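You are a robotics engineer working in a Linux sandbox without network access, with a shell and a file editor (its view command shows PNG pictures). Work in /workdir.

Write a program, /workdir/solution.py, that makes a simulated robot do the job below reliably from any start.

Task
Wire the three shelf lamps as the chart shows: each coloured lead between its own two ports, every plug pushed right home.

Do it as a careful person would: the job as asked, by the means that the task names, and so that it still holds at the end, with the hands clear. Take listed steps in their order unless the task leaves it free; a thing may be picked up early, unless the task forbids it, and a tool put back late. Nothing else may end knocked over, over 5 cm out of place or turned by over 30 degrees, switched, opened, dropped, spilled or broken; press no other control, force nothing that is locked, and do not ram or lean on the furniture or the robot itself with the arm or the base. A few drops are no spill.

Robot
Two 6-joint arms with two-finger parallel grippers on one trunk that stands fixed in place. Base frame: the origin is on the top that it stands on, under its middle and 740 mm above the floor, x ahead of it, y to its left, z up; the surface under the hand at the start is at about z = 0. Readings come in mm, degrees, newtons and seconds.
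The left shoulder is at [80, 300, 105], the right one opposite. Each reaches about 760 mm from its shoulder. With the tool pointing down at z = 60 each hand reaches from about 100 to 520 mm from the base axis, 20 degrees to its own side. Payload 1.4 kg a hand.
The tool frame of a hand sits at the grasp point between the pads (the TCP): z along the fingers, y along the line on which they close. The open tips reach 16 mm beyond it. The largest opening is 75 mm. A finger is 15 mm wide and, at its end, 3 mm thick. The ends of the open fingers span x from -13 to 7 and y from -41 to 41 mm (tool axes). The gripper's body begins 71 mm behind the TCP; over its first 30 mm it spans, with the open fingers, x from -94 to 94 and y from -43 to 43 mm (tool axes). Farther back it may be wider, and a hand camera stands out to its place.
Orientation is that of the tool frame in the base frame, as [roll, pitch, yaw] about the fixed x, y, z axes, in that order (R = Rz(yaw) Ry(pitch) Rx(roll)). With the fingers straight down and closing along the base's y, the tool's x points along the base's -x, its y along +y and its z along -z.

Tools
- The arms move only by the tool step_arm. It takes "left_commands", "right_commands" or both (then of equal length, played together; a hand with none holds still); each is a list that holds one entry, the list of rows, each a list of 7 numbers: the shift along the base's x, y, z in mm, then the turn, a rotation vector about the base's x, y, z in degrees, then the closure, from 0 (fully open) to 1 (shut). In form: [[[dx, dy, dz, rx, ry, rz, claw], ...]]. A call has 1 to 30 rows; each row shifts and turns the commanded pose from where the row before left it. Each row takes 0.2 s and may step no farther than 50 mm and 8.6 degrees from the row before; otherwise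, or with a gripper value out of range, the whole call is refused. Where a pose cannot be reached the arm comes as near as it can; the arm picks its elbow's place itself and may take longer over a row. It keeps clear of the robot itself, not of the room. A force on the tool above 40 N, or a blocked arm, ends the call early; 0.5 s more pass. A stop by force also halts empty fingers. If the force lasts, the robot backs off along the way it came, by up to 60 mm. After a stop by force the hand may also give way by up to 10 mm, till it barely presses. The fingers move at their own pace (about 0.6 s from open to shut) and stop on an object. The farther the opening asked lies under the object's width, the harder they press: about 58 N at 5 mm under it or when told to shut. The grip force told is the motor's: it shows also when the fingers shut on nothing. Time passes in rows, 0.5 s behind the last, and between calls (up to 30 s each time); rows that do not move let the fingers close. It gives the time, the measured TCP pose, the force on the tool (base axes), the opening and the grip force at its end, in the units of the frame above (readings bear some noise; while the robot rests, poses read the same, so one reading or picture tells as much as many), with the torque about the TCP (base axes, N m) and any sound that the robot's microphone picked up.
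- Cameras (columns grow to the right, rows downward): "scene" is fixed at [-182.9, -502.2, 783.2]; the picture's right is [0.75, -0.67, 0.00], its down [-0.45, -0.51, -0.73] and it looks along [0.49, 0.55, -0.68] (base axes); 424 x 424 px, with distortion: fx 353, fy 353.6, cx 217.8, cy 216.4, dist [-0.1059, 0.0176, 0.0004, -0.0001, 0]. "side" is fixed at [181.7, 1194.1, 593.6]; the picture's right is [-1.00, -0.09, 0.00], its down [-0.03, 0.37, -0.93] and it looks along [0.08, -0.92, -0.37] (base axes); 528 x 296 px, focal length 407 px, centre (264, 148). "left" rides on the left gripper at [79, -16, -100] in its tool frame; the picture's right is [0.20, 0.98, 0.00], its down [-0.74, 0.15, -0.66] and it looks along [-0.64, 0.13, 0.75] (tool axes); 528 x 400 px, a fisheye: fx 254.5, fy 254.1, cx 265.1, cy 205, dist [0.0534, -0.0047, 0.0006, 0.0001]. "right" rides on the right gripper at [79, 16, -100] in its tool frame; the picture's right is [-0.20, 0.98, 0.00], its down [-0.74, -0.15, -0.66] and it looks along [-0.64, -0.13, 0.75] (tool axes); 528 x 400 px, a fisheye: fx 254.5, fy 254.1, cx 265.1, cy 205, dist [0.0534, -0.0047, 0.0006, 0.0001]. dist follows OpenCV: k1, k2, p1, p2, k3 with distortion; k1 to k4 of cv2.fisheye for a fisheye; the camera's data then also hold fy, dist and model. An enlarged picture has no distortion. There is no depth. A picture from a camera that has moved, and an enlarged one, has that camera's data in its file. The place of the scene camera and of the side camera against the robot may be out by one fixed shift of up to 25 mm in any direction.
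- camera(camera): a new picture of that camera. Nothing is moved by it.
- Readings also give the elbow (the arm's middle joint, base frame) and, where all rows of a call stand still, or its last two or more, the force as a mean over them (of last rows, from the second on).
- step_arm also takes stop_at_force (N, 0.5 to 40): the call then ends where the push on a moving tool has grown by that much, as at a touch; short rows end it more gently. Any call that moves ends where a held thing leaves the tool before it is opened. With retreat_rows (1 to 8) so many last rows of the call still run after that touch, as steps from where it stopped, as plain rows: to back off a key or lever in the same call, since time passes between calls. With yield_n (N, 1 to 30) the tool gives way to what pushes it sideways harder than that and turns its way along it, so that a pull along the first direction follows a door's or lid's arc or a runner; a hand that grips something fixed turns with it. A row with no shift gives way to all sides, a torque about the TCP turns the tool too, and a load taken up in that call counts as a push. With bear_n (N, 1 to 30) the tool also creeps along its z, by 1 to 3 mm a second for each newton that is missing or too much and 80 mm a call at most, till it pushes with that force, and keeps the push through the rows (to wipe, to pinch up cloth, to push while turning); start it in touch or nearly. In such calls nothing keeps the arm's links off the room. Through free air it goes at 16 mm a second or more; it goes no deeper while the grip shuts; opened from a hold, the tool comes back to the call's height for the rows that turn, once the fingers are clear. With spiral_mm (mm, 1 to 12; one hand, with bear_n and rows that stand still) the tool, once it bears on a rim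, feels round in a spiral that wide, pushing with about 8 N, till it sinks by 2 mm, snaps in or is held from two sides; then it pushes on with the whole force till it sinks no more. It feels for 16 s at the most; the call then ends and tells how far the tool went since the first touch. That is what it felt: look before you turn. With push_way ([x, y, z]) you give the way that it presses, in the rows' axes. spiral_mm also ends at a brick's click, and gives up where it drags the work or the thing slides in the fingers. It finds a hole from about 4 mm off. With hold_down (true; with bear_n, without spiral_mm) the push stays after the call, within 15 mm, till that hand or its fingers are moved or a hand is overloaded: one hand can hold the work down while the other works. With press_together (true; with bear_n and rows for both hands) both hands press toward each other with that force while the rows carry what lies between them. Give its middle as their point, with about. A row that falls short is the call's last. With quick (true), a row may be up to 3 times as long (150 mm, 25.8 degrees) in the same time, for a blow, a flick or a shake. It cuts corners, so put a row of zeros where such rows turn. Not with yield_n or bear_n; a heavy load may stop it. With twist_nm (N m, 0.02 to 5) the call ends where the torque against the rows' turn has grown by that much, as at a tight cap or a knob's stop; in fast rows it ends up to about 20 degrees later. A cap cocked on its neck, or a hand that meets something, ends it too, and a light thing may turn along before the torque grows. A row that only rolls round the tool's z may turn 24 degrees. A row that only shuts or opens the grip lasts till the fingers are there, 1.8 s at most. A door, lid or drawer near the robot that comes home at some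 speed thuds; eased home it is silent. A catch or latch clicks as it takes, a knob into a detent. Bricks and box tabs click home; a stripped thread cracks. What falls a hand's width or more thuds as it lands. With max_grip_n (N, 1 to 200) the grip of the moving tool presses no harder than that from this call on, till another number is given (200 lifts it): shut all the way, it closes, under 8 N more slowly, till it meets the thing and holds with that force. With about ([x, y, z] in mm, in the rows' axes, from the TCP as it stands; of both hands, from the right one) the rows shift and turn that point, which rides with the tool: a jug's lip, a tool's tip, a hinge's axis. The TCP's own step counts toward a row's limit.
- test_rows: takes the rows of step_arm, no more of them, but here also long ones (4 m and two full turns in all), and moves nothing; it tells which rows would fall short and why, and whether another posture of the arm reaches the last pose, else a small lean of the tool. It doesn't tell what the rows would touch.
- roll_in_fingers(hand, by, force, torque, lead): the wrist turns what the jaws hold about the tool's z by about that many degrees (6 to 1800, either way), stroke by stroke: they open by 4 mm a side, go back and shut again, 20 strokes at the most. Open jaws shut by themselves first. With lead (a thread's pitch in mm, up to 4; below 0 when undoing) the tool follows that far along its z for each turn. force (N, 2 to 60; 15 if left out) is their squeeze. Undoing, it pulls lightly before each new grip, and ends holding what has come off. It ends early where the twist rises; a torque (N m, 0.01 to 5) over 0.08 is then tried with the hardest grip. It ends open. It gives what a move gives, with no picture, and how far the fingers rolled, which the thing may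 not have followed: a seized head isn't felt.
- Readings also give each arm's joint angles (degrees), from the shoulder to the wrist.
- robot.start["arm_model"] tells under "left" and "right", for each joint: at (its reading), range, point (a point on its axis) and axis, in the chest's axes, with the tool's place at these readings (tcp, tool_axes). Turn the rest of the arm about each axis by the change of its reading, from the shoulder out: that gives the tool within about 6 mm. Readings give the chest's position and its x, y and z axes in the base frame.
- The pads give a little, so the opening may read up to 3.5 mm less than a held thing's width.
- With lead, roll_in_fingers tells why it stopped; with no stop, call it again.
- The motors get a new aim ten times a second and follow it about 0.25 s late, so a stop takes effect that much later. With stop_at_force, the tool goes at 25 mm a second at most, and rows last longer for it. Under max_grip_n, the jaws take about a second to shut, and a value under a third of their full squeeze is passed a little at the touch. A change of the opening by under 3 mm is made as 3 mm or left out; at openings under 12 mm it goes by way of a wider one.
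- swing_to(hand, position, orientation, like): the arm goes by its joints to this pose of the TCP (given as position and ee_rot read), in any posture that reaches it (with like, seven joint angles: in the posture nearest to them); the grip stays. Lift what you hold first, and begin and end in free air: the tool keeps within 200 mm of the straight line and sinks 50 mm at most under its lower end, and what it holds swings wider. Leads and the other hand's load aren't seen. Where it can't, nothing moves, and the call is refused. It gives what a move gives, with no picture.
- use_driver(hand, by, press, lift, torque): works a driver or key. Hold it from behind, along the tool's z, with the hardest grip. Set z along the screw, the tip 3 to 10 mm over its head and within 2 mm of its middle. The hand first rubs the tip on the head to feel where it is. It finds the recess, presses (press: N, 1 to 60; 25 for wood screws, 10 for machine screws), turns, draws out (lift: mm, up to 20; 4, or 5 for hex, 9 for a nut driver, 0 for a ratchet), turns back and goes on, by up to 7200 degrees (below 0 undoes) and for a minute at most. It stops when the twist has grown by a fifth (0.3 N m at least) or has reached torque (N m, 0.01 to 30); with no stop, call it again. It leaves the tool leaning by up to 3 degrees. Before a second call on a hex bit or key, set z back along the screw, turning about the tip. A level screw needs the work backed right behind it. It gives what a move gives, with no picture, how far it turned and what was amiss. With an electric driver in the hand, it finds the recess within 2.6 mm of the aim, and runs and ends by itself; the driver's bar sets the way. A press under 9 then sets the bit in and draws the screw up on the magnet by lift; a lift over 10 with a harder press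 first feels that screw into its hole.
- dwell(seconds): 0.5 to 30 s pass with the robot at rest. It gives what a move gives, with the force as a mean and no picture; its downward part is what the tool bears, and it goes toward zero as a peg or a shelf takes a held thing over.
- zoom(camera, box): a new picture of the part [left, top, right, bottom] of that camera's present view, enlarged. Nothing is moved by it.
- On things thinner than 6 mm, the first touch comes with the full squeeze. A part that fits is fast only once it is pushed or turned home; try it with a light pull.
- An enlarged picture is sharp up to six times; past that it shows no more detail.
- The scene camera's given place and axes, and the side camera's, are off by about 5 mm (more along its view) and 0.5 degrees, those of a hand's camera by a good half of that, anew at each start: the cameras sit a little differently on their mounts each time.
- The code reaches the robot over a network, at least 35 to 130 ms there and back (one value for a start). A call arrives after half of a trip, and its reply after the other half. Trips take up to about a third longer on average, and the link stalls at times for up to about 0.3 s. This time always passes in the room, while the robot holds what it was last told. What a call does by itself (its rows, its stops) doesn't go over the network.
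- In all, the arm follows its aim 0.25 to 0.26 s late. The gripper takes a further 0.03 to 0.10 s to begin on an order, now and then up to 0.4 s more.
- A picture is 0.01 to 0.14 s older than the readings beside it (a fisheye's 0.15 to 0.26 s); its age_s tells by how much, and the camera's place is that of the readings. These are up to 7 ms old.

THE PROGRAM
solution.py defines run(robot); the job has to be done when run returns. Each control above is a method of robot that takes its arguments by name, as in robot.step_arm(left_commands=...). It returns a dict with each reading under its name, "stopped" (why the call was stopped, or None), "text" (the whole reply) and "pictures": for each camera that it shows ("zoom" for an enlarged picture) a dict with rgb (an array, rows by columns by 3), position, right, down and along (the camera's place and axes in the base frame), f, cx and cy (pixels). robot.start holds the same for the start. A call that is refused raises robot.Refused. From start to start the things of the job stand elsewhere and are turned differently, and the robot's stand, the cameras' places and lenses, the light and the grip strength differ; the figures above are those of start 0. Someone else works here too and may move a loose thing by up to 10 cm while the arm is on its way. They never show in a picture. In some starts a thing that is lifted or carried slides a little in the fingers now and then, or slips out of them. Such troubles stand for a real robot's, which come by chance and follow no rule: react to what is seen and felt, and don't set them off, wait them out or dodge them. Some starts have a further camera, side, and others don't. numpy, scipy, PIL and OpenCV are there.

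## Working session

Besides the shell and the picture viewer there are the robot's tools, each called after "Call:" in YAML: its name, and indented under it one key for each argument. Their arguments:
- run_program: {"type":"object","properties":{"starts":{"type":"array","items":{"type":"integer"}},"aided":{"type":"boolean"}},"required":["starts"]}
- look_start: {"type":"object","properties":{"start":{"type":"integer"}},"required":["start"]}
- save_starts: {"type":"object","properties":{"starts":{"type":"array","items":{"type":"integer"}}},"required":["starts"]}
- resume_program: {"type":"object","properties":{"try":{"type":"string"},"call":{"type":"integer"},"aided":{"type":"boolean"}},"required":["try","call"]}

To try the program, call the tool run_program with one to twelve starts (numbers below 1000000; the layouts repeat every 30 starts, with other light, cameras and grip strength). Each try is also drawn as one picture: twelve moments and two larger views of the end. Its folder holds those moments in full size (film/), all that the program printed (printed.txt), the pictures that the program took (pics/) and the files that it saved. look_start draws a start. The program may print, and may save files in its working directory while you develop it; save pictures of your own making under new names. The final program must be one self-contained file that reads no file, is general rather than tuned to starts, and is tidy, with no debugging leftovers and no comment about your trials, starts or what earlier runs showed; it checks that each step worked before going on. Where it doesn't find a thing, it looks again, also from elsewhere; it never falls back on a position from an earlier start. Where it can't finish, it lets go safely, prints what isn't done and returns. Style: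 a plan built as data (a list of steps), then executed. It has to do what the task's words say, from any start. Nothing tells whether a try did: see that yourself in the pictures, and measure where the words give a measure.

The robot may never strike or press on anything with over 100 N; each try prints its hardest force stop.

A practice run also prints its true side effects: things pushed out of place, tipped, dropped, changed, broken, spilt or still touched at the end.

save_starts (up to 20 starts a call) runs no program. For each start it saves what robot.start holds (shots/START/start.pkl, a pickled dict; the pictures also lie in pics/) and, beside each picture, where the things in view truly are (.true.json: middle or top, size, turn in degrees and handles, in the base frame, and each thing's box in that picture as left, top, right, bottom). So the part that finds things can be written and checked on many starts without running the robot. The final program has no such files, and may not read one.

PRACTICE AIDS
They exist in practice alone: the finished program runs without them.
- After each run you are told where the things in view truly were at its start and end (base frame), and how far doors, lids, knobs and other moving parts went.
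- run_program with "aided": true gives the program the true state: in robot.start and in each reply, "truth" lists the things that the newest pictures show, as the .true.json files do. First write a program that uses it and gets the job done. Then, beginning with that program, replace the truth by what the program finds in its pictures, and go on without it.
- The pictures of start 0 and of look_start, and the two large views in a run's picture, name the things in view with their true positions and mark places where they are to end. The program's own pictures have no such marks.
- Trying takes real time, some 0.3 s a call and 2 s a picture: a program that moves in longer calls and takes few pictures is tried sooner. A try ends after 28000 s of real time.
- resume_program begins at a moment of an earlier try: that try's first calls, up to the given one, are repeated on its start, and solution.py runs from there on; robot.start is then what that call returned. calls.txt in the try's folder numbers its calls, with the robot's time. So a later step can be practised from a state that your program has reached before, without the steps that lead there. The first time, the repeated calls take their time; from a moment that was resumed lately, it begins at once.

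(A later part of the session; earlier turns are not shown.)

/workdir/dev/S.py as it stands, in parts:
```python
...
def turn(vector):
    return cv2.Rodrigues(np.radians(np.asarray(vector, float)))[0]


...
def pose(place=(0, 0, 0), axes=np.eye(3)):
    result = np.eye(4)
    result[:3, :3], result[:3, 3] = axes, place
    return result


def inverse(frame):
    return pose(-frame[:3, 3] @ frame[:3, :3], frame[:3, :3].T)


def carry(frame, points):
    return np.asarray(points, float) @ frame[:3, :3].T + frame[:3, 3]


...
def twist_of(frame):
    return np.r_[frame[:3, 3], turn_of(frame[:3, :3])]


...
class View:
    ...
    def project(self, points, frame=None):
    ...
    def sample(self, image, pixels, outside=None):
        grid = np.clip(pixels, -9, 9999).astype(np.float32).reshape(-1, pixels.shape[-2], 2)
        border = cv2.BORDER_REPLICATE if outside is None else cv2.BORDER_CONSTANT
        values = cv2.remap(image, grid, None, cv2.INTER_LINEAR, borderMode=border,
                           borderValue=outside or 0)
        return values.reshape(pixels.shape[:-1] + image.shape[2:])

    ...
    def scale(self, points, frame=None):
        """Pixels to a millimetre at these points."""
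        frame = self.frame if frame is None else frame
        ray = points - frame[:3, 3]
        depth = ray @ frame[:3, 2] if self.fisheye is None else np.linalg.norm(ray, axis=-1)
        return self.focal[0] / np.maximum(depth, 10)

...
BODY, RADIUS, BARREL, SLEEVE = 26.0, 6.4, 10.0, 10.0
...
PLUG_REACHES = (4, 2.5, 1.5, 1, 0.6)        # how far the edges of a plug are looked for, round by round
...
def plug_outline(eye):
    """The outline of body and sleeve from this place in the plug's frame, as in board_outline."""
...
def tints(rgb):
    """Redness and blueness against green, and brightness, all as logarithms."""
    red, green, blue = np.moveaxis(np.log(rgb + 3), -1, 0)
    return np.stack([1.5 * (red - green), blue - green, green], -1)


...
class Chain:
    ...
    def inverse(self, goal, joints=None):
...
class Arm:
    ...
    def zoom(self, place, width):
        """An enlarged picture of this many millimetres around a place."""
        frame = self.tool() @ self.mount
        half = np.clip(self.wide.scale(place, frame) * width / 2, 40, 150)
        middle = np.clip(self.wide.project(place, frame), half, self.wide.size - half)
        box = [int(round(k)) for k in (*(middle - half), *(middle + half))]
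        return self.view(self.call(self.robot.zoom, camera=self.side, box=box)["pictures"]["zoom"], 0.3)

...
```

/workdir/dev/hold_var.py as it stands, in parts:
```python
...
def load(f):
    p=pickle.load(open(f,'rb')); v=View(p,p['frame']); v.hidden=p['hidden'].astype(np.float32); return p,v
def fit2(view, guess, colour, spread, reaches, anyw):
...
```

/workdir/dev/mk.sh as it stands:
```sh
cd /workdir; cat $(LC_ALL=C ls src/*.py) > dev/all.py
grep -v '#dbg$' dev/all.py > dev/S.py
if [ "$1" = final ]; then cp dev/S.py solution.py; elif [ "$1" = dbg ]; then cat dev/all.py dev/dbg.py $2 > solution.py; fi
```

View /workdir/dev/v.png

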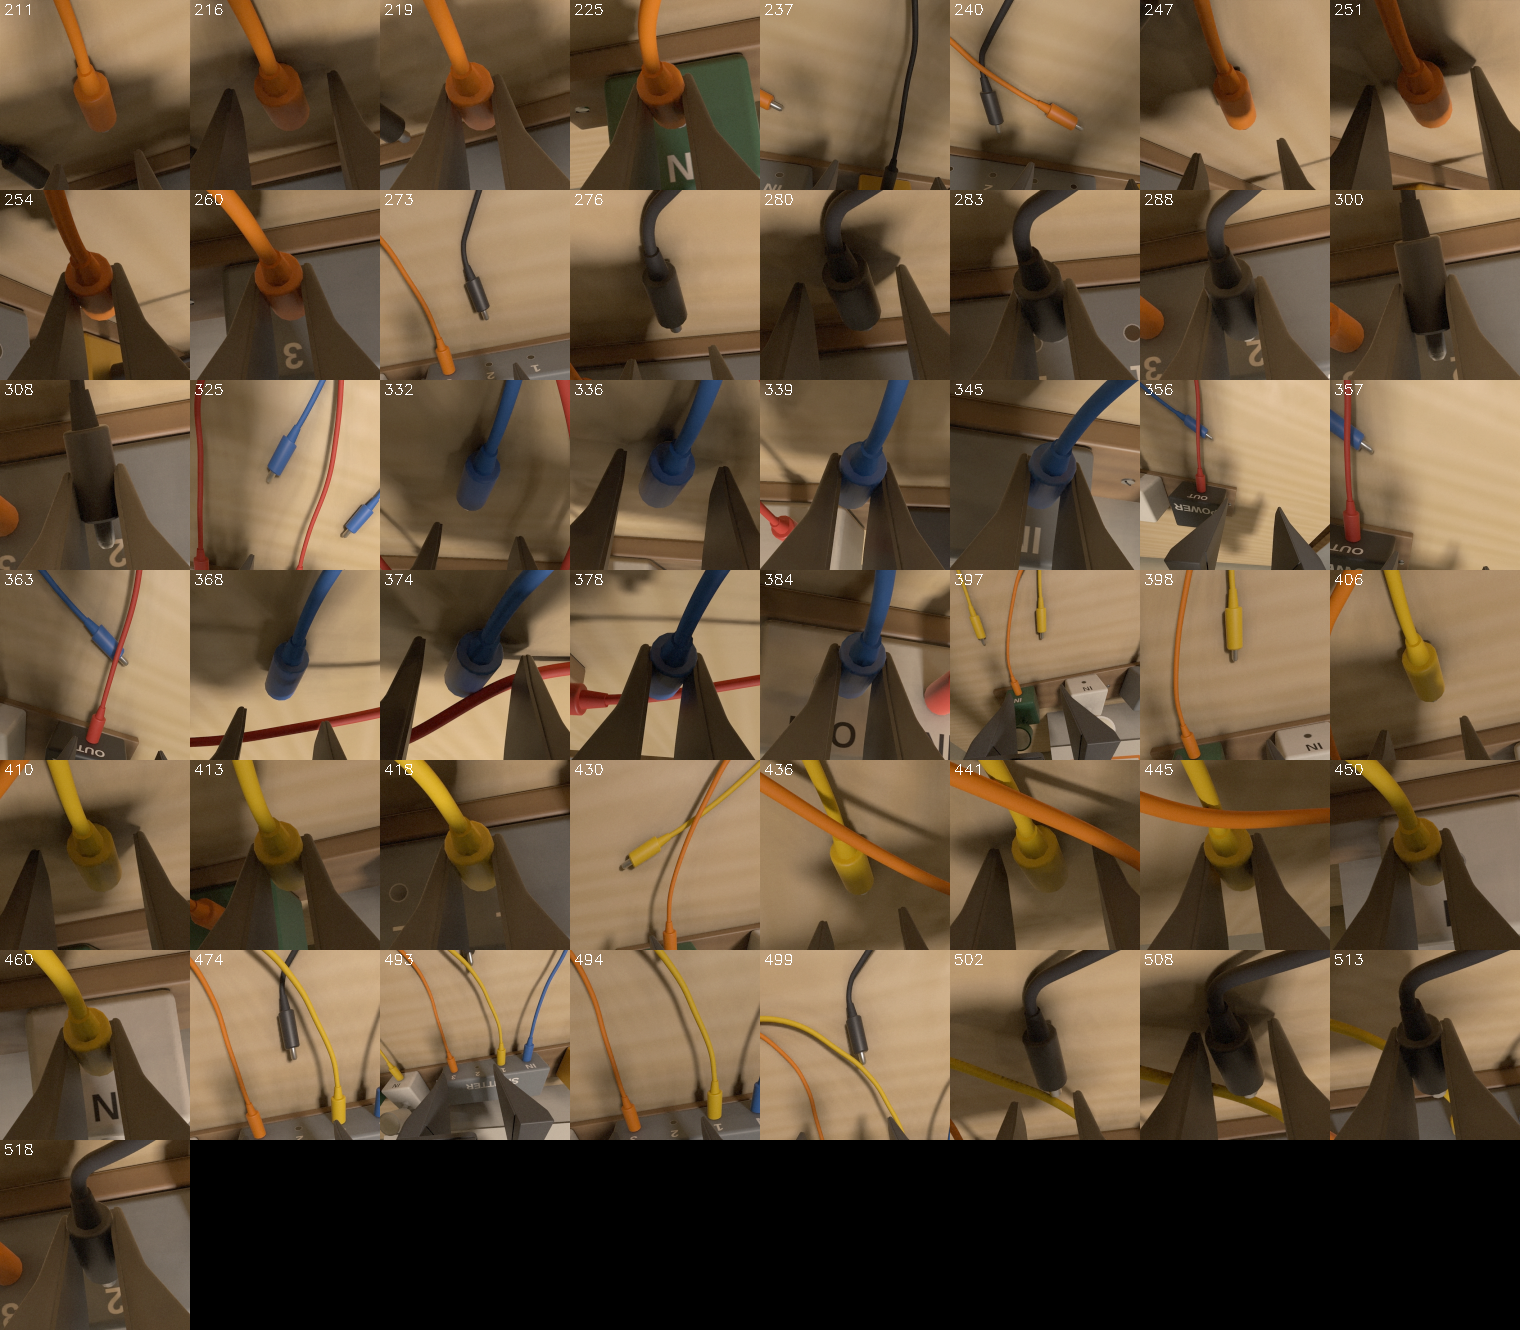

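```bash
cd /workdir/dev; cat > hold_black.py <<'EOF'
import pickle,numpy as np
from S import *
R=pickle.load(open('hold_var.pkl','rb'))
pitch=lambda f:np.degrees(np.arcsin(f[2,0]))
def pick(a,ws,pen=0,d=3):
    doubt=d if a['colour']=='black' else 1; best=None
    for t in [t for t in a['T'] if t['anyw'] in ws]:
        s=t['share']-np.linalg.norm(t['change']*[.02,.01,.01,0,.012*doubt,.005])-pen*(t['anyw']>0)
        if best is None or s>best[0]: best=(s,t)
        if s>.88: break
    return best[1]['frame'] if best[1]['share']>.55 else a['guess']
for black in (True,False):
  for name,k in (('cur',dict(ws=(0,))),('both',dict(ws=(0,.7),pen=.07)),('any',dict(ws=(.7,))),('any d1',dict(ws=(.7,),d=1)),('both d1',dict(ws=(0,.7),pen=.07,d=1))):
    out=[]
    for odd in (True,False):
        B=[a for a in R if a['odd']==odd and (a['colour']=='black')==black]
        F=[pick(a,**k) for a in B]
        e=np.array([pitch(f)-a['pitch'] for f,a in zip(F,B)]); g=np.array([pitch(a['guess'])-a['pitch'] for a in B])
        tip=np.array([carry(f,X*10)[2]-(a['mid'][2]+23*np.sin(np.radians(a['pitch']))) for f,a in zip(F,B)])
        out.append(f"n={len(B)} >5:{(abs(e)>5).sum()} >8:{(abs(e)>8).sum()} spoilt:{((abs(g)<5)&(abs(e)>8)).sum()} mended:{((abs(g)>8)&(abs(e)<5)).sum()} e {np.median(e):.2f} {np.median(abs(e)):.2f} tipz {np.median(tip):.2f}+-{np.median(abs(tip-np.median(tip))):.2f}")
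    print('black' if black else 'col  ',f"{name:8s}",' | '.join(out))
EOF
python hold_black.py; cd ..; for s in 559094 168850 740718 893491; do echo $s $(ls runs/041_start$s/pics | grep -c zoom); done; ls dev | tr '\n' ' ' | head -c 3000
```

```text
black cur      n=84 >5:69 >8:56 spoilt:1 mended:3 e 8.64 9.47 tipz 0.15+-1.81 | n=49 >5:0 >8:0 spoilt:0 mended:0 e 0.30 0.51 tipz -0.27+-0.46
black both     n=84 >5:69 >8:56 spoilt:0 mended:2 e 8.58 9.50 tipz 0.46+-1.64 | n=49 >5:0 >8:0 spoilt:0 mended:0 e 0.04 0.31 tipz -0.34+-0.37
black any      n=84 >5:71 >8:58 spoilt:0 mended:2 e 8.22 9.13 tipz 0.55+-1.88 | n=49 >5:0 >8:0 spoilt:0 mended:0 e -0.09 0.34 tipz -0.31+-0.35
black any d1   n=84 >5:58 >8:50 spoilt:4 mended:18 e 0.53 9.03 tipz -0.01+-2.02 | n=49 >5:0 >8:0 spoilt:0 mended:0 e -0.10 0.34 tipz -0.31+-0.35
black both d1  n=84 >5:54 >8:44 spoilt:3 mended:20 e 0.46 8.89 tipz -0.03+-1.60 | n=49 >5:0 >8:0 spoilt:0 mended:0 e 0.04 0.31 tipz -0.34+-0.37
col   cur      n=115 >5:56 >8:41 spoilt:11 mended:22 e -1.98 4.05 tipz -0.81+-1.48 | n=201 >5:0 >8:0 spoilt:0 mended:0 e -0.01 0.60 tipz -0.24+-0.51
col   both     n=115 >5:40 >8:35 spoilt:4 mended:23 e -0.70 1.70 tipz -0.50+-1.11 | n=201 >5:0 >8:0 spoilt:0 mended:0 e -0.03 0.59 tipz -0.24+-0.51
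col   any      n=115 >5:38 >8:31 spoilt:1 mended:23 e -0.70 1.63 tipz -0.44+-1.07 | n=201 >5:1 >8:0 spoilt:0 mended:0 e -0.30 0.53 tipz -0.16+-0.47
col   any d1   n=115 >5:38 >8:31 spoilt:1 mended:23 e -0.70 1.63 tipz -0.44+-1.07 | n=201 >5:1 >8:0 spoilt:0 mended:0 e -0.30 0.53 tipz -0.16+-0.47
col   both d1  n=115 >5:40 >8:35 spoilt:4 mended:23 e -0.70 1.70 tipz -0.50+-1.11 | n=201 >5:0 >8:0 spoilt:0 mended:0 e -0.03 0.59 tipz -0.24+-0.51
559094 212
168850 178
740718 156
893491 176
S.py S_old.py all.py an1.py an2.py b1.py b2.py b3.py base.py bm.py chk.py cs.py dbg.py e70.py e71.py e72.py e73.py e74.py e75.py e76.py ed.py ed_both.py ev.pkl ev.py evh.py evs.py f1.py f2.py f3.py f4.py f5.py f6.py f7.py f8.py fing.pkl frames.pkl hold_black.py hold_pick.py hold_set.pkl hold_set.py hold_slip.py hold_var.pkl hold_var.py hshow.py ins.py ins2.py ins3.py ins_err.py ins_stat.pkl ins_stat.py lay.py lg.sh mk.sh mkres.py mock.py montage.py ms.py p1.py p2.py po.pkl po2.pkl r1.py rect.py res.py s0.png scenes0.png scenes12.png scenes24.png sh.py show.py t1.py t10.py t11.py t12.py t13.py t14.py t15.py t16.py t17.py t18.py t2.py t3.py t30.py t31.py t32.py t33.py t34.py t35.py t36.py t37.py t38.py t39.py t4.py t40.pkl t40.py t41.py t42.py t43.py t44.py t45.py t5.py t50.py t51.py t52.py t6.py t60.py t61.py t62.py t7.py t8.py t9.py thread_show.py thread_try.pkl thread_try.py thread_try2.py thread_try3.py thread_try4.py top_show.py top_try.pkl top_try.py tr.py tri.py u.py undef.py v.png v1.png vis.py x1.py x2.py x3.py x4.py x5.py x6.py x7.py 
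```

```bash
cd /workdir/dev; cat hold_set.py; echo ----; cat hshow.py; cd ..; sh dev/mk.sh dbg
```

```text
import glob,pickle,numpy as np
from S import *
A=[]
for run in sorted(glob.glob('../runs/02[6-9]_*')+glob.glob('../runs/03[0156]_*')+glob.glob('../runs/040_*')):
    items=[]
    for f in sorted(glob.glob(run+'/*[hg].pkl')):
        p=pickle.load(open(f,'rb')); t=p['truth']
        if not t: continue
        t=t['things'] if isinstance(t,dict) else t
        items.append((f,p['plug'],p['guess'],p['colour'],[o for o in t if 'plug' in o['name'] and p['colour'] in o['name']]))
    def cost(by): return np.median([min([np.linalg.norm(np.array(o['centre'])-[440.5,by,0]-middle_of(pl)) for o in P],default=99) for _,pl,_,_,P in items])
    if not items: continue
    by=min((-75,-25,25,75,125),key=cost)
    for f,pl,g,c,P in items:
        if not P: continue
        o=min(P,key=lambda o:np.linalg.norm(np.array(o['centre'])-[440.5,by,0]-middle_of(pl)))
        mid=np.array(o['centre'])-[440.5,by,0]
        if np.linalg.norm(mid-middle_of(pl))<20: A.append(dict(f=f,colour=c,mid=mid,pitch=o['tilt']-90,yaw=o['yaw'],est=pl,guess=g))
pickle.dump(A,open('hold_set.pkl','wb'))
pitch=lambda f:np.degrees(np.arcsin(f[2,0]))
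for kind in 'gh':
    B=[a for a in A if a['f'][-5]==kind]
    e=np.array([pitch(a['est'])-a['pitch'] for a in B]); g=np.array([pitch(a['guess'])-a['pitch'] for a in B])
    print(kind,len(B),'med',np.median(e),'>5',(abs(e)>5).sum(),'>8',(abs(e)>8).sum(),'| guess >8',(abs(g)>8).sum(),'guess ok, est bad',((abs(g)<5)&(abs(e)>8)).sum(),'guess bad, est ok',((abs(g)>8)&(abs(e)<5)).sum(),'both bad',((abs(g)>8)&(abs(e)>8)).sum())
    for a,x,y in zip(B,e,g):
        if kind=='h' and abs(x)>8 and abs(y)<6: print('   ',a['f'][8:],a['colour'],round(x),round(y))
----
import sys,pickle,numpy as np,cv2
from S import *
ims=[]
for a in sys.argv[1:]:
    p=pickle.load(open('../runs/'+a+'.pkl','rb')); v=View(p,p['frame'])
    im=np.ascontiguousarray((255*(p['rgb'][...,::-1]/255.)**.55).astype(np.uint8))
    cam=inverse(p['plug'])@v.frame; pts,_,_=plug_outline(cam[:3,3])
    for q in v.project(np.vstack([pts,[[10,0,0]]]),cam): cv2.circle(im,tuple(q.round().astype(int)),1,(0,255,0),-1)
    t=p['truth']; t=t['things'] if isinstance(t,dict) else t
    mid=middle_of(p['plug'])
    o=min((o for o in t if 'plug' in o['name'] and p['colour'] in o['name']),key=lambda o:-o['centre'][2]+abs(o['centre'][0]-403))
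    print(a,'heading',round(heading_of(p['plug']),1),'pitch',round(np.degrees(np.arcsin(p['plug'][2,0])),1),{k:o[k] for k in o if k not in('name','box')})
    im=cv2.resize(im,(400,400)); cv2.putText(im,a[9:],(3,14),0,.5,(255,255,255),1); ims.append(im)
while len(ims)%4: ims.append(0*ims[0])
cv2.imwrite('v.png',np.vstack([np.hstack(ims[i:i+4]) for i in range(0,len(ims),4)]))
```

Call:
run_program:
  starts: [41614,168850,740718,893491,559094]
  aided: true

```text
start 41614: the program ran to its end; ended at 687 s after 372 calls; force stops 0; side effects: none; picture: runs/042_start41614/film.png
truly, at the start (base frame, mm): red lead middle [188.0, 192.0, 4.0]; red barrel plug middle [311.0, 194.0, 7.0], turned -111.0 degrees; red barrel plug middle [278.0, 110.0, 7.0], turned -111.0 degrees; blue lead middle [233.0, 412.0, 3.0]; blue barrel plug middle [356.0, 410.0, 7.0], turned -113.0 degrees; blue barrel plug middle [321.0, 327.0, 7.0], turned -113.0 degrees; yellow lead middle [227.0, -285.0, 3.0]; yellow barrel plug middle [345.0, -255.0, 7.0], turned -97.0 degrees; yellow barrel plug middle [334.0, -344.0, 7.0], turned -97.0 degrees; black lead middle [240.0, -150.0, 3.0]; black barrel plug middle [339.0, -78.0, 7.0], turned -75.0 degrees; black barrel plug middle [362.0, -165.0, 7.0], turned -75.0 degrees; orange lead middle [267.0, 88.0, 3.0]; orange barrel plug middle [390.0, 87.0, 7.0], turned -112.0 degrees; orange barrel plug middle [356.0, 4.0, 7.0], turned -112.0 degrees; wiring chart middle [637.0, -66.0, 178.0], turned -91.0 degrees
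truly, at the end (base frame, mm): red lead middle [315.0, 311.0, 17.0]; red barrel plug middle [427.0, 360.0, 34.0], turned -90.0 degrees; red barrel plug middle [427.0, 267.0, 34.0], turned -90.0 degrees; blue lead middle [321.0, 124.0, 17.0]; blue barrel plug middle [427.0, 223.0, 34.0], turned -91.0 degrees; blue barrel plug middle [427.0, 25.0, 35.0], turned -90.0 degrees; yellow lead middle [320.0, -109.0, 16.0]; yellow barrel plug middle [427.0, -15.0, 34.0], turned -90.0 degrees; yellow barrel plug middle [427.0, -200.0, 34.0], turned -90.0 degrees; black lead middle [319.0, 35.0, 15.0]; black barrel plug middle [427.0, 125.0, 34.0], turned -90.0 degrees; black barrel plug middle [427.0, -55.0, 34.0], turned -90.0 degrees; orange lead middle [324.0, -205.0, 17.0]; orange barrel plug middle [427.0, -95.0, 34.0], turned -90.0 degrees; orange barrel plug middle [427.0, -315.0, 34.0], turned -90.0 degrees; wiring chart middle [637.0, -66.0, 178.0], turned -91.0 degrees
All ten plugs are in their ports and right home.

start 168850: the program ran to its end; ended at 723 s after 404 calls; force stops 0; side effects: none; picture: runs/042_start168850/film.png
truly, at the start (base frame, mm): red lead middle [145.0, -10.0, 4.0]; red barrel plug middle [242.0, 64.0, 7.0], turned -74.0 degrees; red barrel plug middle [267.0, -22.0, 7.0], turned -77.0 degrees; blue lead middle [207.0, 190.0, 3.0]; blue barrel plug middle [274.0, 293.0, 7.0], turned -55.0 degrees; blue barrel plug middle [326.0, 219.0, 7.0], turned -55.0 degrees; yellow lead middle [265.0, -367.0, 3.0]; yellow barrel plug middle [387.0, -358.0, 7.0], turned -107.0 degrees; yellow barrel plug middle [360.0, -444.0, 7.0], turned -107.0 degrees; black lead middle [194.0, -188.0, 3.0]; black barrel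 plug middle [297.0, -122.0, 7.0], turned -79.0 degrees; black barrel plug middle [315.0, -210.0, 7.0], turned -79.0 degrees; orange lead middle [241.0, -15.0, 3.0]; orange barrel plug middle [359.0, 16.0, 7.0], turned -96.0 degrees; orange barrel plug middle [349.0, -73.0, 7.0], turned -96.0 degrees; wiring chart middle [650.0, 3.0, 178.0], turned -89.0 degrees
truly, at the end (base frame, mm): red lead middle [314.0, 263.0, 15.0]; red barrel plug middle [427.0, 310.0, 33.0], turned -90.0 degrees; red barrel plug middle [427.0, 217.0, 34.0], turned -90.0 degrees; blue lead middle [321.0, 75.0, 16.0]; blue barrel plug middle [427.0, 173.0, 34.0], turned -90.0 degrees; blue barrel plug middle [427.0, -25.0, 34.0], turned -90.0 degrees; yellow lead middle [320.0, -157.0, 16.0]; yellow barrel plug middle [427.0, -65.0, 34.0], turned -90.0 degrees; yellow barrel plug middle [427.0, -250.0, 33.0], turned -90.0 degrees; black lead middle [321.0, -23.0, 16.0]; black barrel plug middle [427.0, 75.0, 34.0], turned -90.0 degrees; black barrel plug middle [427.0, -105.0, 34.0], turned -90.0 degrees; orange lead middle [346.0, -220.0, 20.0]; orange barrel plug middle [427.0, -145.0, 34.0], turned -90.0 degrees; orange barrel plug middle [427.0, -365.0, 34.0], turned -91.0 degrees
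All ten plugs are in their ports and right home.

start 740718: the program ran to its end; ended at 759 s after 402 calls; force stops 0; side effects: none; picture: runs/042_start740718/film.png
truly, at the start (base frame, mm): red lead middle [194.0, 99.0, 3.0]; red barrel plug middle [319.0, 120.0, 7.0], turned -102.0 degrees; red barrel plug middle [291.0, 26.0, 7.0], turned -103.0 degrees; blue lead middle [199.0, 386.0, 3.0]; blue barrel plug middle [321.0, 390.0, 7.0], turned -109.0 degrees; blue barrel plug middle [291.0, 305.0, 7.0], turned -109.0 degrees; yellow lead middle [231.0, -231.0, 3.0]; yellow barrel plug middle [317.0, -142.0, 7.0], turned -69.0 degrees; yellow barrel plug middle [352.0, -226.0, 7.0], turned -66.0 degrees; black lead middle [186.0, -134.0, 4.0]; black barrel plug middle [302.0, -92.0, 7.0], turned -92.0 degrees; black barrel plug middle [298.0, -196.0, 6.0], turned -97.0 degrees; orange lead middle [279.0, 90.0, 3.0]; orange barrel plug middle [391.0, 140.0, 7.0], turned -87.0 degrees; orange barrel plug middle [395.0, 51.0, 7.0], turned -88.0 degrees; wiring chart middle [632.0, -71.0, 178.0], turned -90.0 degrees
truly, at the end (base frame, mm): red lead middle [363.0, 282.0, 17.0]; red barrel plug middle [427.0, 267.0, 34.0], turned -90.0 degrees; red barrel plug middle [427.0, 360.0, 34.0], turned -90.0 degrees; blue lead middle [321.0, 125.0, 16.0]; blue barrel plug middle [427.0, 223.0, 34.0], turned -90.0 degrees; blue barrel plug middle [426.0, 25.0, 34.0], turned -91.0 degrees; yellow lead middle [325.0, -127.0, 17.0]; yellow barrel plug middle [427.0, -15.0, 34.0], turned -89.0 degrees; yellow barrel plug middle [427.0, -200.0, 34.0], turned -90.0 degrees; black lead middle [326.0, 16.0, 16.0]; black barrel plug middle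 [427.0, 125.0, 34.0], turned -90.0 degrees; black barrel plug middle [427.0, -55.0, 34.0], turned -90.0 degrees; orange lead middle [335.0, -177.0, 20.0]; orange barrel plug middle [427.0, -95.0, 34.0], turned -91.0 degrees; orange barrel plug middle [426.0, -314.0, 33.0], turned -92.0 degrees; wiring chart middle [632.0, -71.0, 178.0], turned -90.0 degrees
All ten plugs are in their ports and right home.

start 893491: the program ran to its end; ended at 713 s after 409 calls; force stops 0; side effects: none; picture: runs/042_start893491/film.png
truly, at the start (base frame, mm): red lead middle [243.0, 54.0, 3.0]; red barrel plug middle [342.0, 126.0, 7.0], turned -75.0 degrees; red barrel plug middle [364.0, 39.0, 7.0], turned -75.0 degrees; blue lead middle [159.0, 139.0, 3.0]; blue barrel plug middle [234.0, 236.0, 7.0], turned -59.0 degrees; blue barrel plug middle [280.0, 159.0, 7.0], turned -59.0 degrees; yellow lead middle [270.0, -404.0, 3.0]; yellow barrel plug middle [382.0, -354.0, 7.0], turned -88.0 degrees; yellow barrel plug middle [386.0, -444.0, 7.0], turned -88.0 degrees; black lead middle [234.0, -129.0, 4.0]; black barrel plug middle [351.0, -92.0, 6.0], turned -94.0 degrees; black barrel plug middle [345.0, -182.0, 6.0], turned -94.0 degrees; orange lead middle [222.0, -61.0, 3.0]; orange barrel plug middle [344.0, -45.0, 7.0], turned -104.0 degrees; orange barrel plug middle [322.0, -132.0, 7.0], turned -104.0 degrees; wiring chart middle [643.0, -82.0, 178.0], turned -86.0 degrees
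truly, at the end (base frame, mm): red lead middle [315.0, 211.0, 17.0]; red barrel plug middle [427.0, 260.0, 34.0], turned -90.0 degrees; red barrel plug middle [427.0, 167.0, 34.0], turned -90.0 degrees; blue lead middle [321.0, 23.0, 17.0]; blue barrel plug middle [427.0, 123.0, 34.0], turned -90.0 degrees; blue barrel plug middle [427.0, -75.0, 34.0], turned -90.0 degrees; yellow lead middle [332.0, -235.0, 23.0]; yellow barrel plug middle [427.0, -115.0, 34.0], turned -90.0 degrees; yellow barrel plug middle [427.0, -300.0, 34.0], turned -90.0 degrees; black lead middle [357.0, -104.0, 24.0]; black barrel plug middle [427.0, 25.0, 34.0], turned 91.0 degrees; black barrel plug middle [427.0, -155.0, 33.0], turned 87.0 degrees; orange lead middle [336.0, -276.0, 20.0]; orange barrel plug middle [427.0, -195.0, 34.0], turned -91.0 degrees; orange barrel plug middle [427.0, -415.0, 35.0], turned -92.0 degrees; wiring chart middle [643.0, -82.0, 178.0], turned -86.0 degrees
All ten plugs are in their ports and right home.

start 559094: the program ran to its end; ended at 908 s after 476 calls; force stops 0; side effects: none; picture: runs/042_start559094/film.png
truly, at the start (base frame, mm): red lead middle [171.0, -20.0, 6.0]; red barrel plug middle [253.0, 76.0, 6.0], turned -56.0 degrees; red barrel plug middle [286.0, -3.0, 7.0], turned -61.0 degrees; blue lead middle [260.0, 141.0, 3.0]; blue barrel plug middle [371.0, 193.0, 7.0], turned -86.0 degrees; blue barrel plug middle [377.0, 103.0, 7.0], turned -86.0 degrees; yellow lead middle [224.0, -375.0, 3.0]; yellow barrel plug middle [346.0, -365.0, 7.0], turned -107.0 degrees; yellow barrel plug middle [320.0, -451.0, 7.0], turned -107.0 degrees; black lead middle [204.0, -88.0, 4.0]; black barrel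 plug middle [326.0, -79.0, 6.0], turned -108.0 degrees; black barrel plug middle [301.0, -165.0, 7.0], turned -107.0 degrees; orange lead middle [277.0, -86.0, 3.0]; orange barrel plug middle [397.0, -59.0, 7.0], turned -97.0 degrees; orange barrel plug middle [384.0, -148.0, 7.0], turned -99.0 degrees; wiring chart middle [651.0, -87.0, 178.0], turned -91.0 degrees
truly, at the end (base frame, mm): red lead middle [325.0, 180.0, 16.0]; red barrel plug middle [427.0, 260.0, 34.0], turned -90.0 degrees; red barrel plug middle [427.0, 167.0, 33.0], turned -90.0 degrees; blue lead middle [323.0, 32.0, 17.0]; blue barrel plug middle [427.0, 123.0, 34.0], turned -90.0 degrees; blue barrel plug middle [427.0, -75.0, 34.0], turned -90.0 degrees; yellow lead middle [319.0, -207.0, 17.0]; yellow barrel plug middle [427.0, -115.0, 34.0], turned -89.0 degrees; yellow barrel plug middle [427.0, -300.0, 34.0], turned -90.0 degrees; black lead middle [322.0, -77.0, 15.0]; black barrel plug middle [427.0, 25.0, 34.0], turned -90.0 degrees; black barrel plug middle [427.0, -155.0, 34.0], turned -90.0 degrees; orange lead middle [342.0, -272.0, 20.0]; orange barrel plug middle [427.0, -195.0, 34.0], turned -91.0 degrees; orange barrel plug middle [427.0, -415.0, 34.0], turned -91.0 degrees; wiring chart middle [651.0, -87.0, 178.0], turned -91.0 degrees
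All ten plugs are in their ports and right home.
```

```bash
cd /workdir; sh dev/mk.sh final; cat > dev/blackpics.py <<'EOF'
import glob,cv2,numpy as np,sys,json
ims=[]
for run in sys.argv[1:]:
    fs=sorted(glob.glob(f'runs/{run}/pics/*zoom.png'),key=lambda f:int(f.split('/')[-1].split('_')[0]))
    row=[]
    for f in fs:
        j=json.load(open(f[:-4]+'.json')); im=cv2.imread(f)
        h,w=im.shape[:2]; c=im[int(h*.42):int(h*.52),int(w*.47):int(w*.55)].reshape(-1,3).astype(float); m=np.median(c,0)
        fov=w/j['f']
        if m.max()<75 and m.max()/max(m.min(),1)<1.9 and 0.3<fov<0.55:
            im=cv2.resize(im,(150,150),interpolation=cv2.INTER_AREA); im=(255*(im/255)**.55).astype(np.uint8)
            cv2.putText(im,run[9:12]+' '+f.split('/')[-1].split('_')[0],(3,12),0,.4,(255,255,255),1); row.append(im)
    while len(row)%10: row.append(0*row[0])
    ims+=row
cv2.imwrite('dev/v.png',np.vstack([np.hstack(ims[i:i+10]) for i in range(0,len(ims),10)]))
print(len(ims))
EOF
python dev/blackpics.py 041_start41614 041_start168850 041_start740718 041_start893491
```

```text
40
```

View /workdir/dev/v.png

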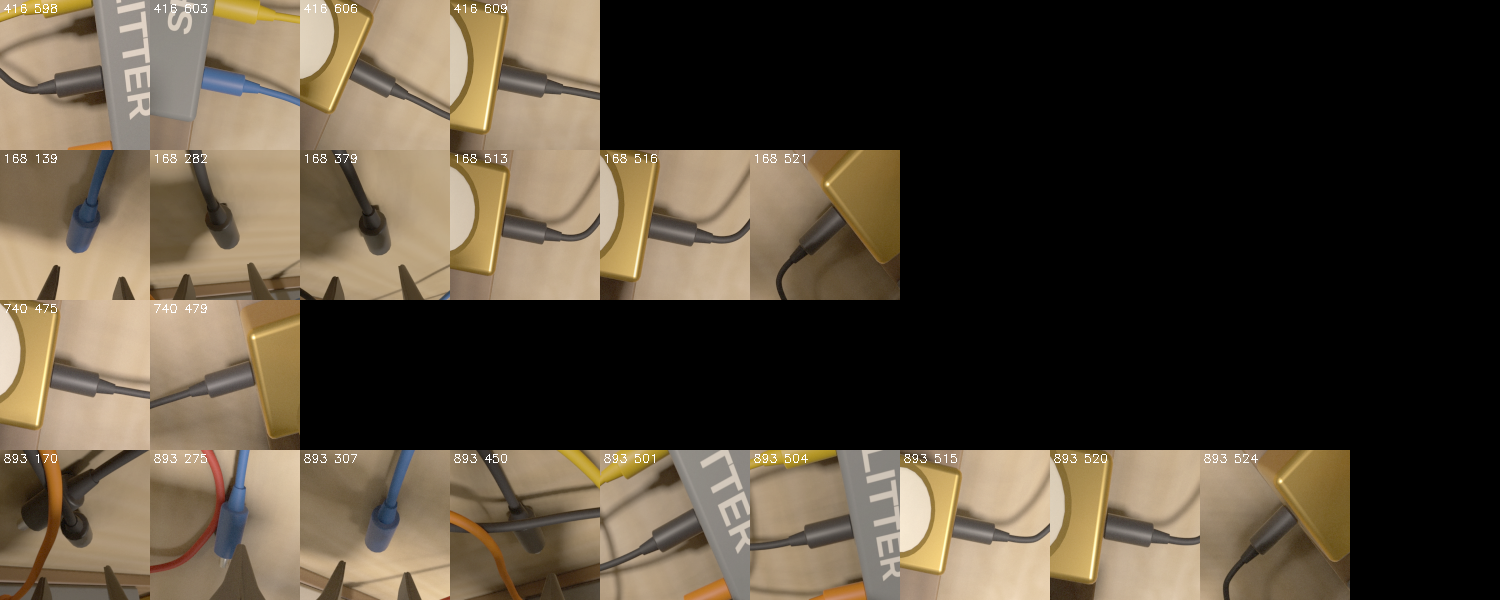

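```bash
cd /workdir; python - <<'EOF'
import glob,cv2,numpy as np,json
for run in ['041_start168850']:
    fs=sorted(glob.glob(f'runs/{run}/pics/*zoom.png'),key=lambda f:int(f.split('/')[-1].split('_')[0]))
    for f in fs[38:60]:
        j=json.load(open(f[:-4]+'.json')); im=cv2.imread(f)
        h,w=im.shape[:2]; c=im[int(h*.42):int(h*.52),int(w*.47):int(w*.55)].reshape(-1,3).astype(float); m=np.median(c,0)
        print(f.split('/')[-1],round(w/j['f'],2),m,np.round(j['position']))
EOF
```

```text
239_zoom.png 1.67 [ 76. 115. 149.] [ 305. -169.  205.]
244_zoom.png 0.97 [ 63.  96. 128.] [282. -24. 200.]
251_zoom.png 0.52 [ 7. 14. 76.] [286.  86.  82.]
255_zoom.png 0.41 [ 2.  5. 41.] [286.  84.  56.]
259_zoom.png 0.41 [ 3.  6. 46.] [287.  84.  80.]
264_zoom.png 0.41 [ 3.  6. 46.] [272. 197.  66.]
274_zoom.png 0.99 [ 69. 106. 137.] [ 286. -105.  196.]
282_zoom.png 0.53 [14. 18. 23.] [ 180. -133.   69.]
289_zoom.png 0.42 [2. 4. 7.] [ 179. -137.   43.]
292_zoom.png 0.41 [2. 4. 7.] [ 178. -138.   74.]
296_zoom.png 0.41 [ 3.  6. 10.] [267.  99.  79.]
310_zoom.png 0.4 [ 3.  6. 10.] [272.  95.  64.]
323_zoom.png 0.43 [ 5. 11. 17.] [278.  93.  68.]
338_zoom.png 1.69 [ 73. 109. 139.] [ 310. -199.  206.]
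339_zoom.png 0.98 [ 63.  94. 121.] [ 310. -199.  206.]
346_zoom.png 0.53 [2. 4. 6.] [246. -97.  69.]
350_zoom.png 0.41 [2. 4. 6.] [245. -98.  45.]
353_zoom.png 0.4 [3. 5. 9.] [245. -96.  61.]
359_zoom.png 0.4 [2. 4. 7.] [271.  55.  67.]
373_zoom.png 0.98 [39. 44. 53.] [282.  60. 199.]
379_zoom.png 0.53 [13.  17.  21.5] [254. -39.  82.]
383_zoom.png 0.42 [2. 4. 7.] [253. -37.  56.]
```

```bash
cd /workdir; sed -i 's/m.max()<75 and m.max()\/max(m.min(),1)<1.9 and 0.3<fov<0.55/m.max()<45 and m.argmax()==2 and m[2]<2.2*m[1]+3 and m[1]<2.2*m[0]+3 and 0.36<fov<0.47 and j["position"][2]<130/' dev/blackpics.py; python dev/blackpics.py 041_start41614 041_start168850 041_start740718 041_start893491 041_start559094
```

```text
100
```

View /workdir/dev/v.png

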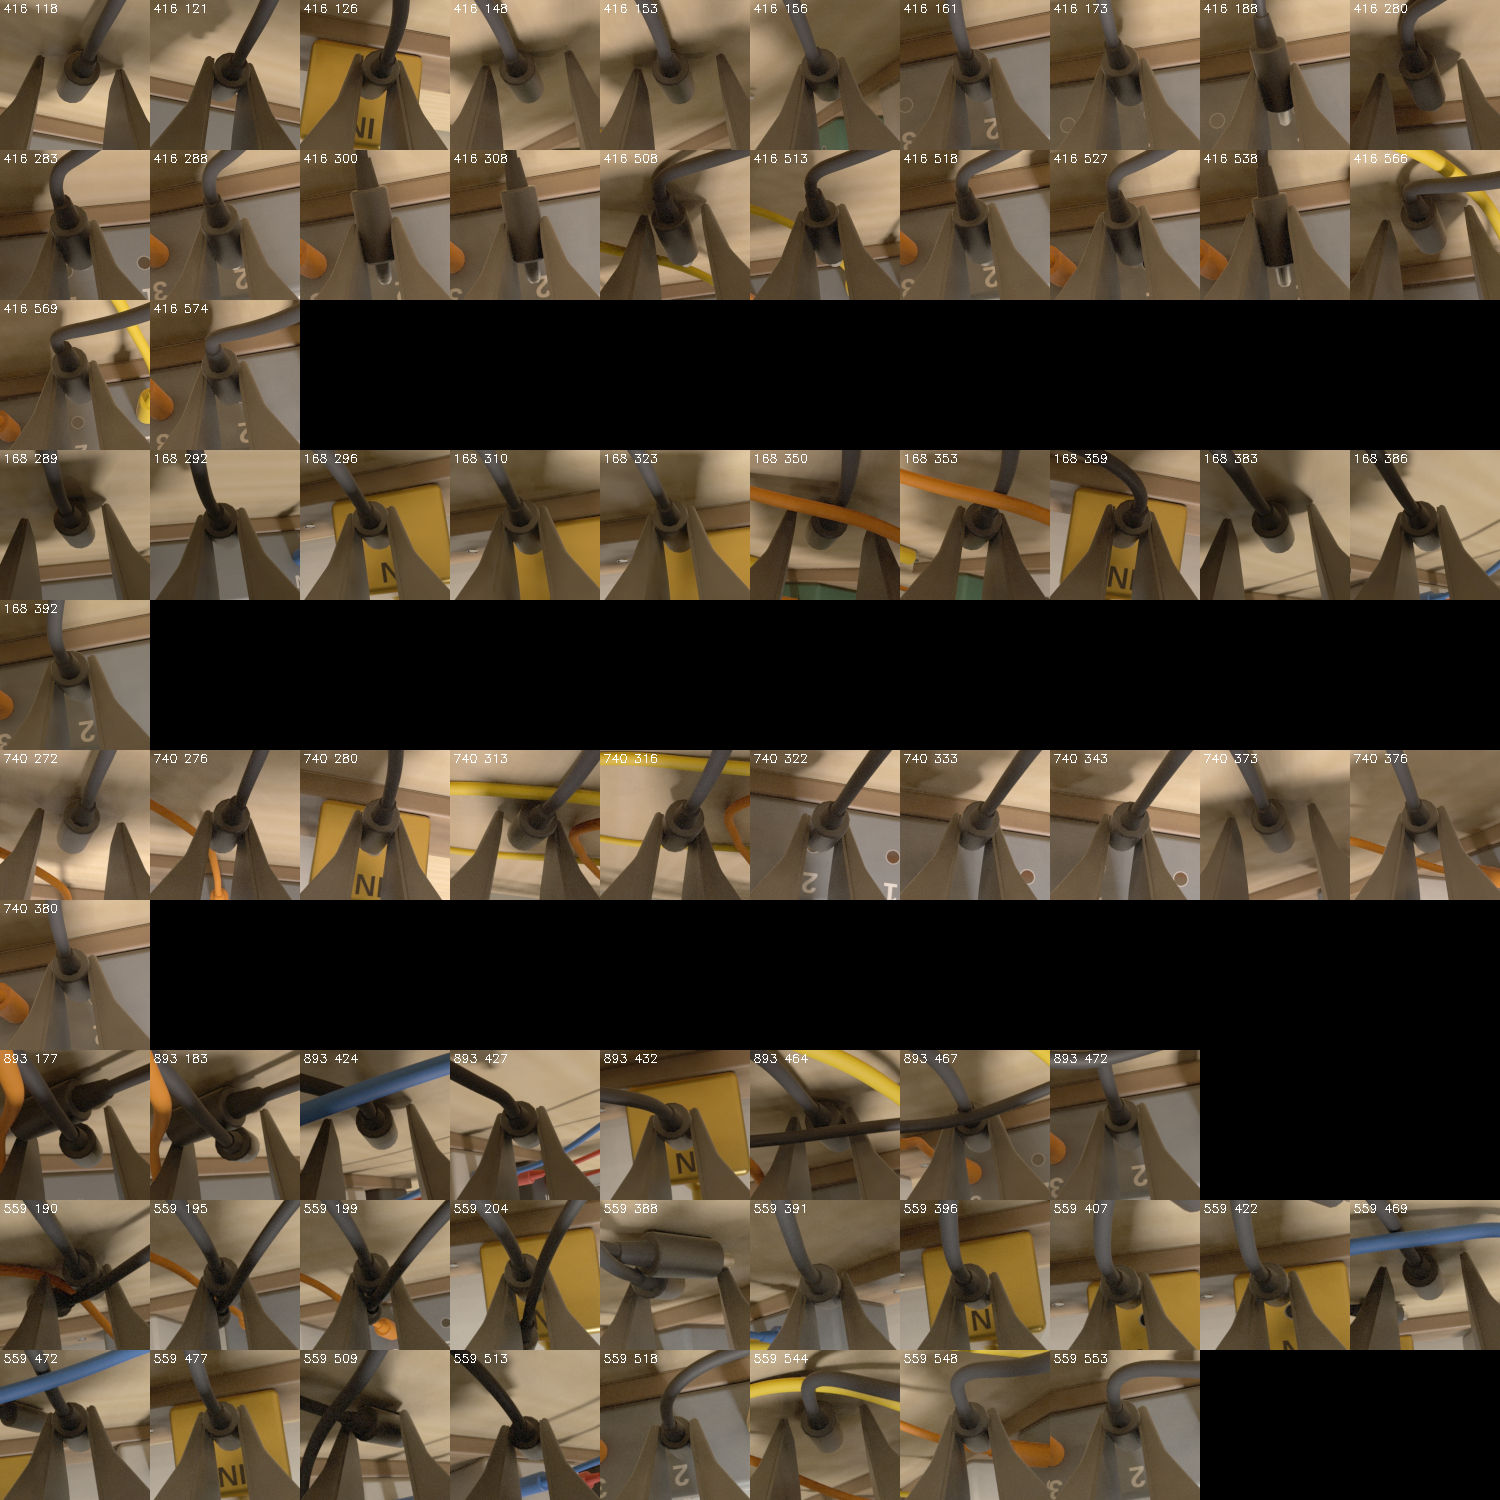

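```bash
cd /workdir/dev; sed -i "s#glob.glob('../runs/040_\*')#glob.glob('../runs/04[02]_*')#" hold_set.py; python hold_set.py | grep -v '^   '; cat > hold_var2.py <<'EOF'
import sys,pickle,random,numpy as np,cv2,time
from S import *
from hold_var import fit2,load,pitch
from multiprocessing import Pool
def one(a):
    p,v=load(a['f']); guess=p['guess']; colour=p['colour']
    v.img=tints(cv2.GaussianBlur(v.rgb, (0, 0), 0.5 + v.scale(guess[:3, 3]) / 8))
    spread=(2, 0.5, 2, 0.01, 3, 1.2) if a['f'][-5]=='h' else (1.5, 3, 1, 0.01, 2.5, 5)
    T=[]
    for k,((rise,tilt),reaches) in enumerate(product(((0, 0), (-3, 0), (2, 10), (4, 20), (0, -10)),(PLUG_REACHES[2:], PLUG_REACHES))):
        for anyw,doubt in ((0,3),(.7,3),(.7,1),(0,1)):
            start = guess @ pose((-BODY / 2, 0, rise), turn(Y * tilt)) @ pose(X * BODY / 2)
            frame,share,ang=fit2(v,start,colour,np.divide(spread,(1,1,1,1,doubt,1)),reaches,anyw)
            change = twist_of(pose(X * BODY / 2) @ inverse(guess) @ frame @ pose(-X * BODY / 2))
            T.append(dict(k=k,anyw=anyw,doubt=doubt,frame=frame,share=share,change=change,ang=ang))
    return dict(a,T=T)
if __name__=='__main__':
    A=[a for a in pickle.load(open('hold_set.pkl','rb')) if a['colour']=='black']; random.seed(1)
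    odd=[a for a in A if abs(pitch(a['est'])-a['pitch'])>5 or abs(pitch(a['guess'])-a['pitch'])>5]
    rest=[a for a in A if not any(a is b for b in odd)]
    print(len(odd),len(rest))
    S_=[dict(a,odd=True) for a in odd]+[dict(a,odd=False) for a in random.sample(rest,min(300,len(rest)))]
    with Pool(2) as P: R=P.map(one,S_,4)
    pickle.dump(R,open('hold_var2.pkl','wb'))
EOF
cat > blackshow.py <<'EOF'
import pickle,numpy as np,cv2,sys
from S import *
from hold_var import load,pitch
A=[a for a in pickle.load(open('hold_set.pkl','rb')) if a['colour']=='black' and abs(pitch(a['est'])-a['pitch'])>6]
seen=set(); ims=[]
for a in A:
    key=(a['f'].split('/')[2],int(a['f'][-8:-5])//12)
    if key in seen: continue
    seen.add(key)
    p,v=load(a['f']); im=np.ascontiguousarray((255*(p['rgb'][...,::-1]/255.)**.5).astype(np.uint8))
    cam=inverse(p['plug'])@v.frame; pts,_,_=plug_outline(cam[:3,3])
    for q in v.project(pts,cam): cv2.circle(im,tuple(q.round().astype(int)),2,(0,255,0),-1)
    im=cv2.resize(im,(220,220),interpolation=cv2.INTER_AREA)
    cv2.putText(im,f"{a['f'][8:11]} {a['f'][17:21]} {a['f'][-8:-4]} t{a['pitch']:.0f} e{pitch(a['est']):.0f} g{pitch(a['guess']):.0f}",(2,12),0,.4,(255,255,255),1); ims.append(im)
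while len(ims)%7: ims.append(0*ims[0])
cv2.imwrite('v.png',np.vstack([np.hstack(ims[i:i+7]) for i in range(0,len(ims),7)])); print(len(ims))
EOF
python blackshow.py; (time python hold_var2.py) > hv2.log 2>&1 &
```

```text
g 1077 med -0.02096126938624336 >5 56 >8 45 | guess >8 54 guess ok, est bad 7 guess bad, est ok 15 both bad 35
h 1914 med 0.11604717559616629 >5 84 >8 60 | guess >8 64 guess ok, est bad 11 guess bad, est ok 13 both bad 47
35
```

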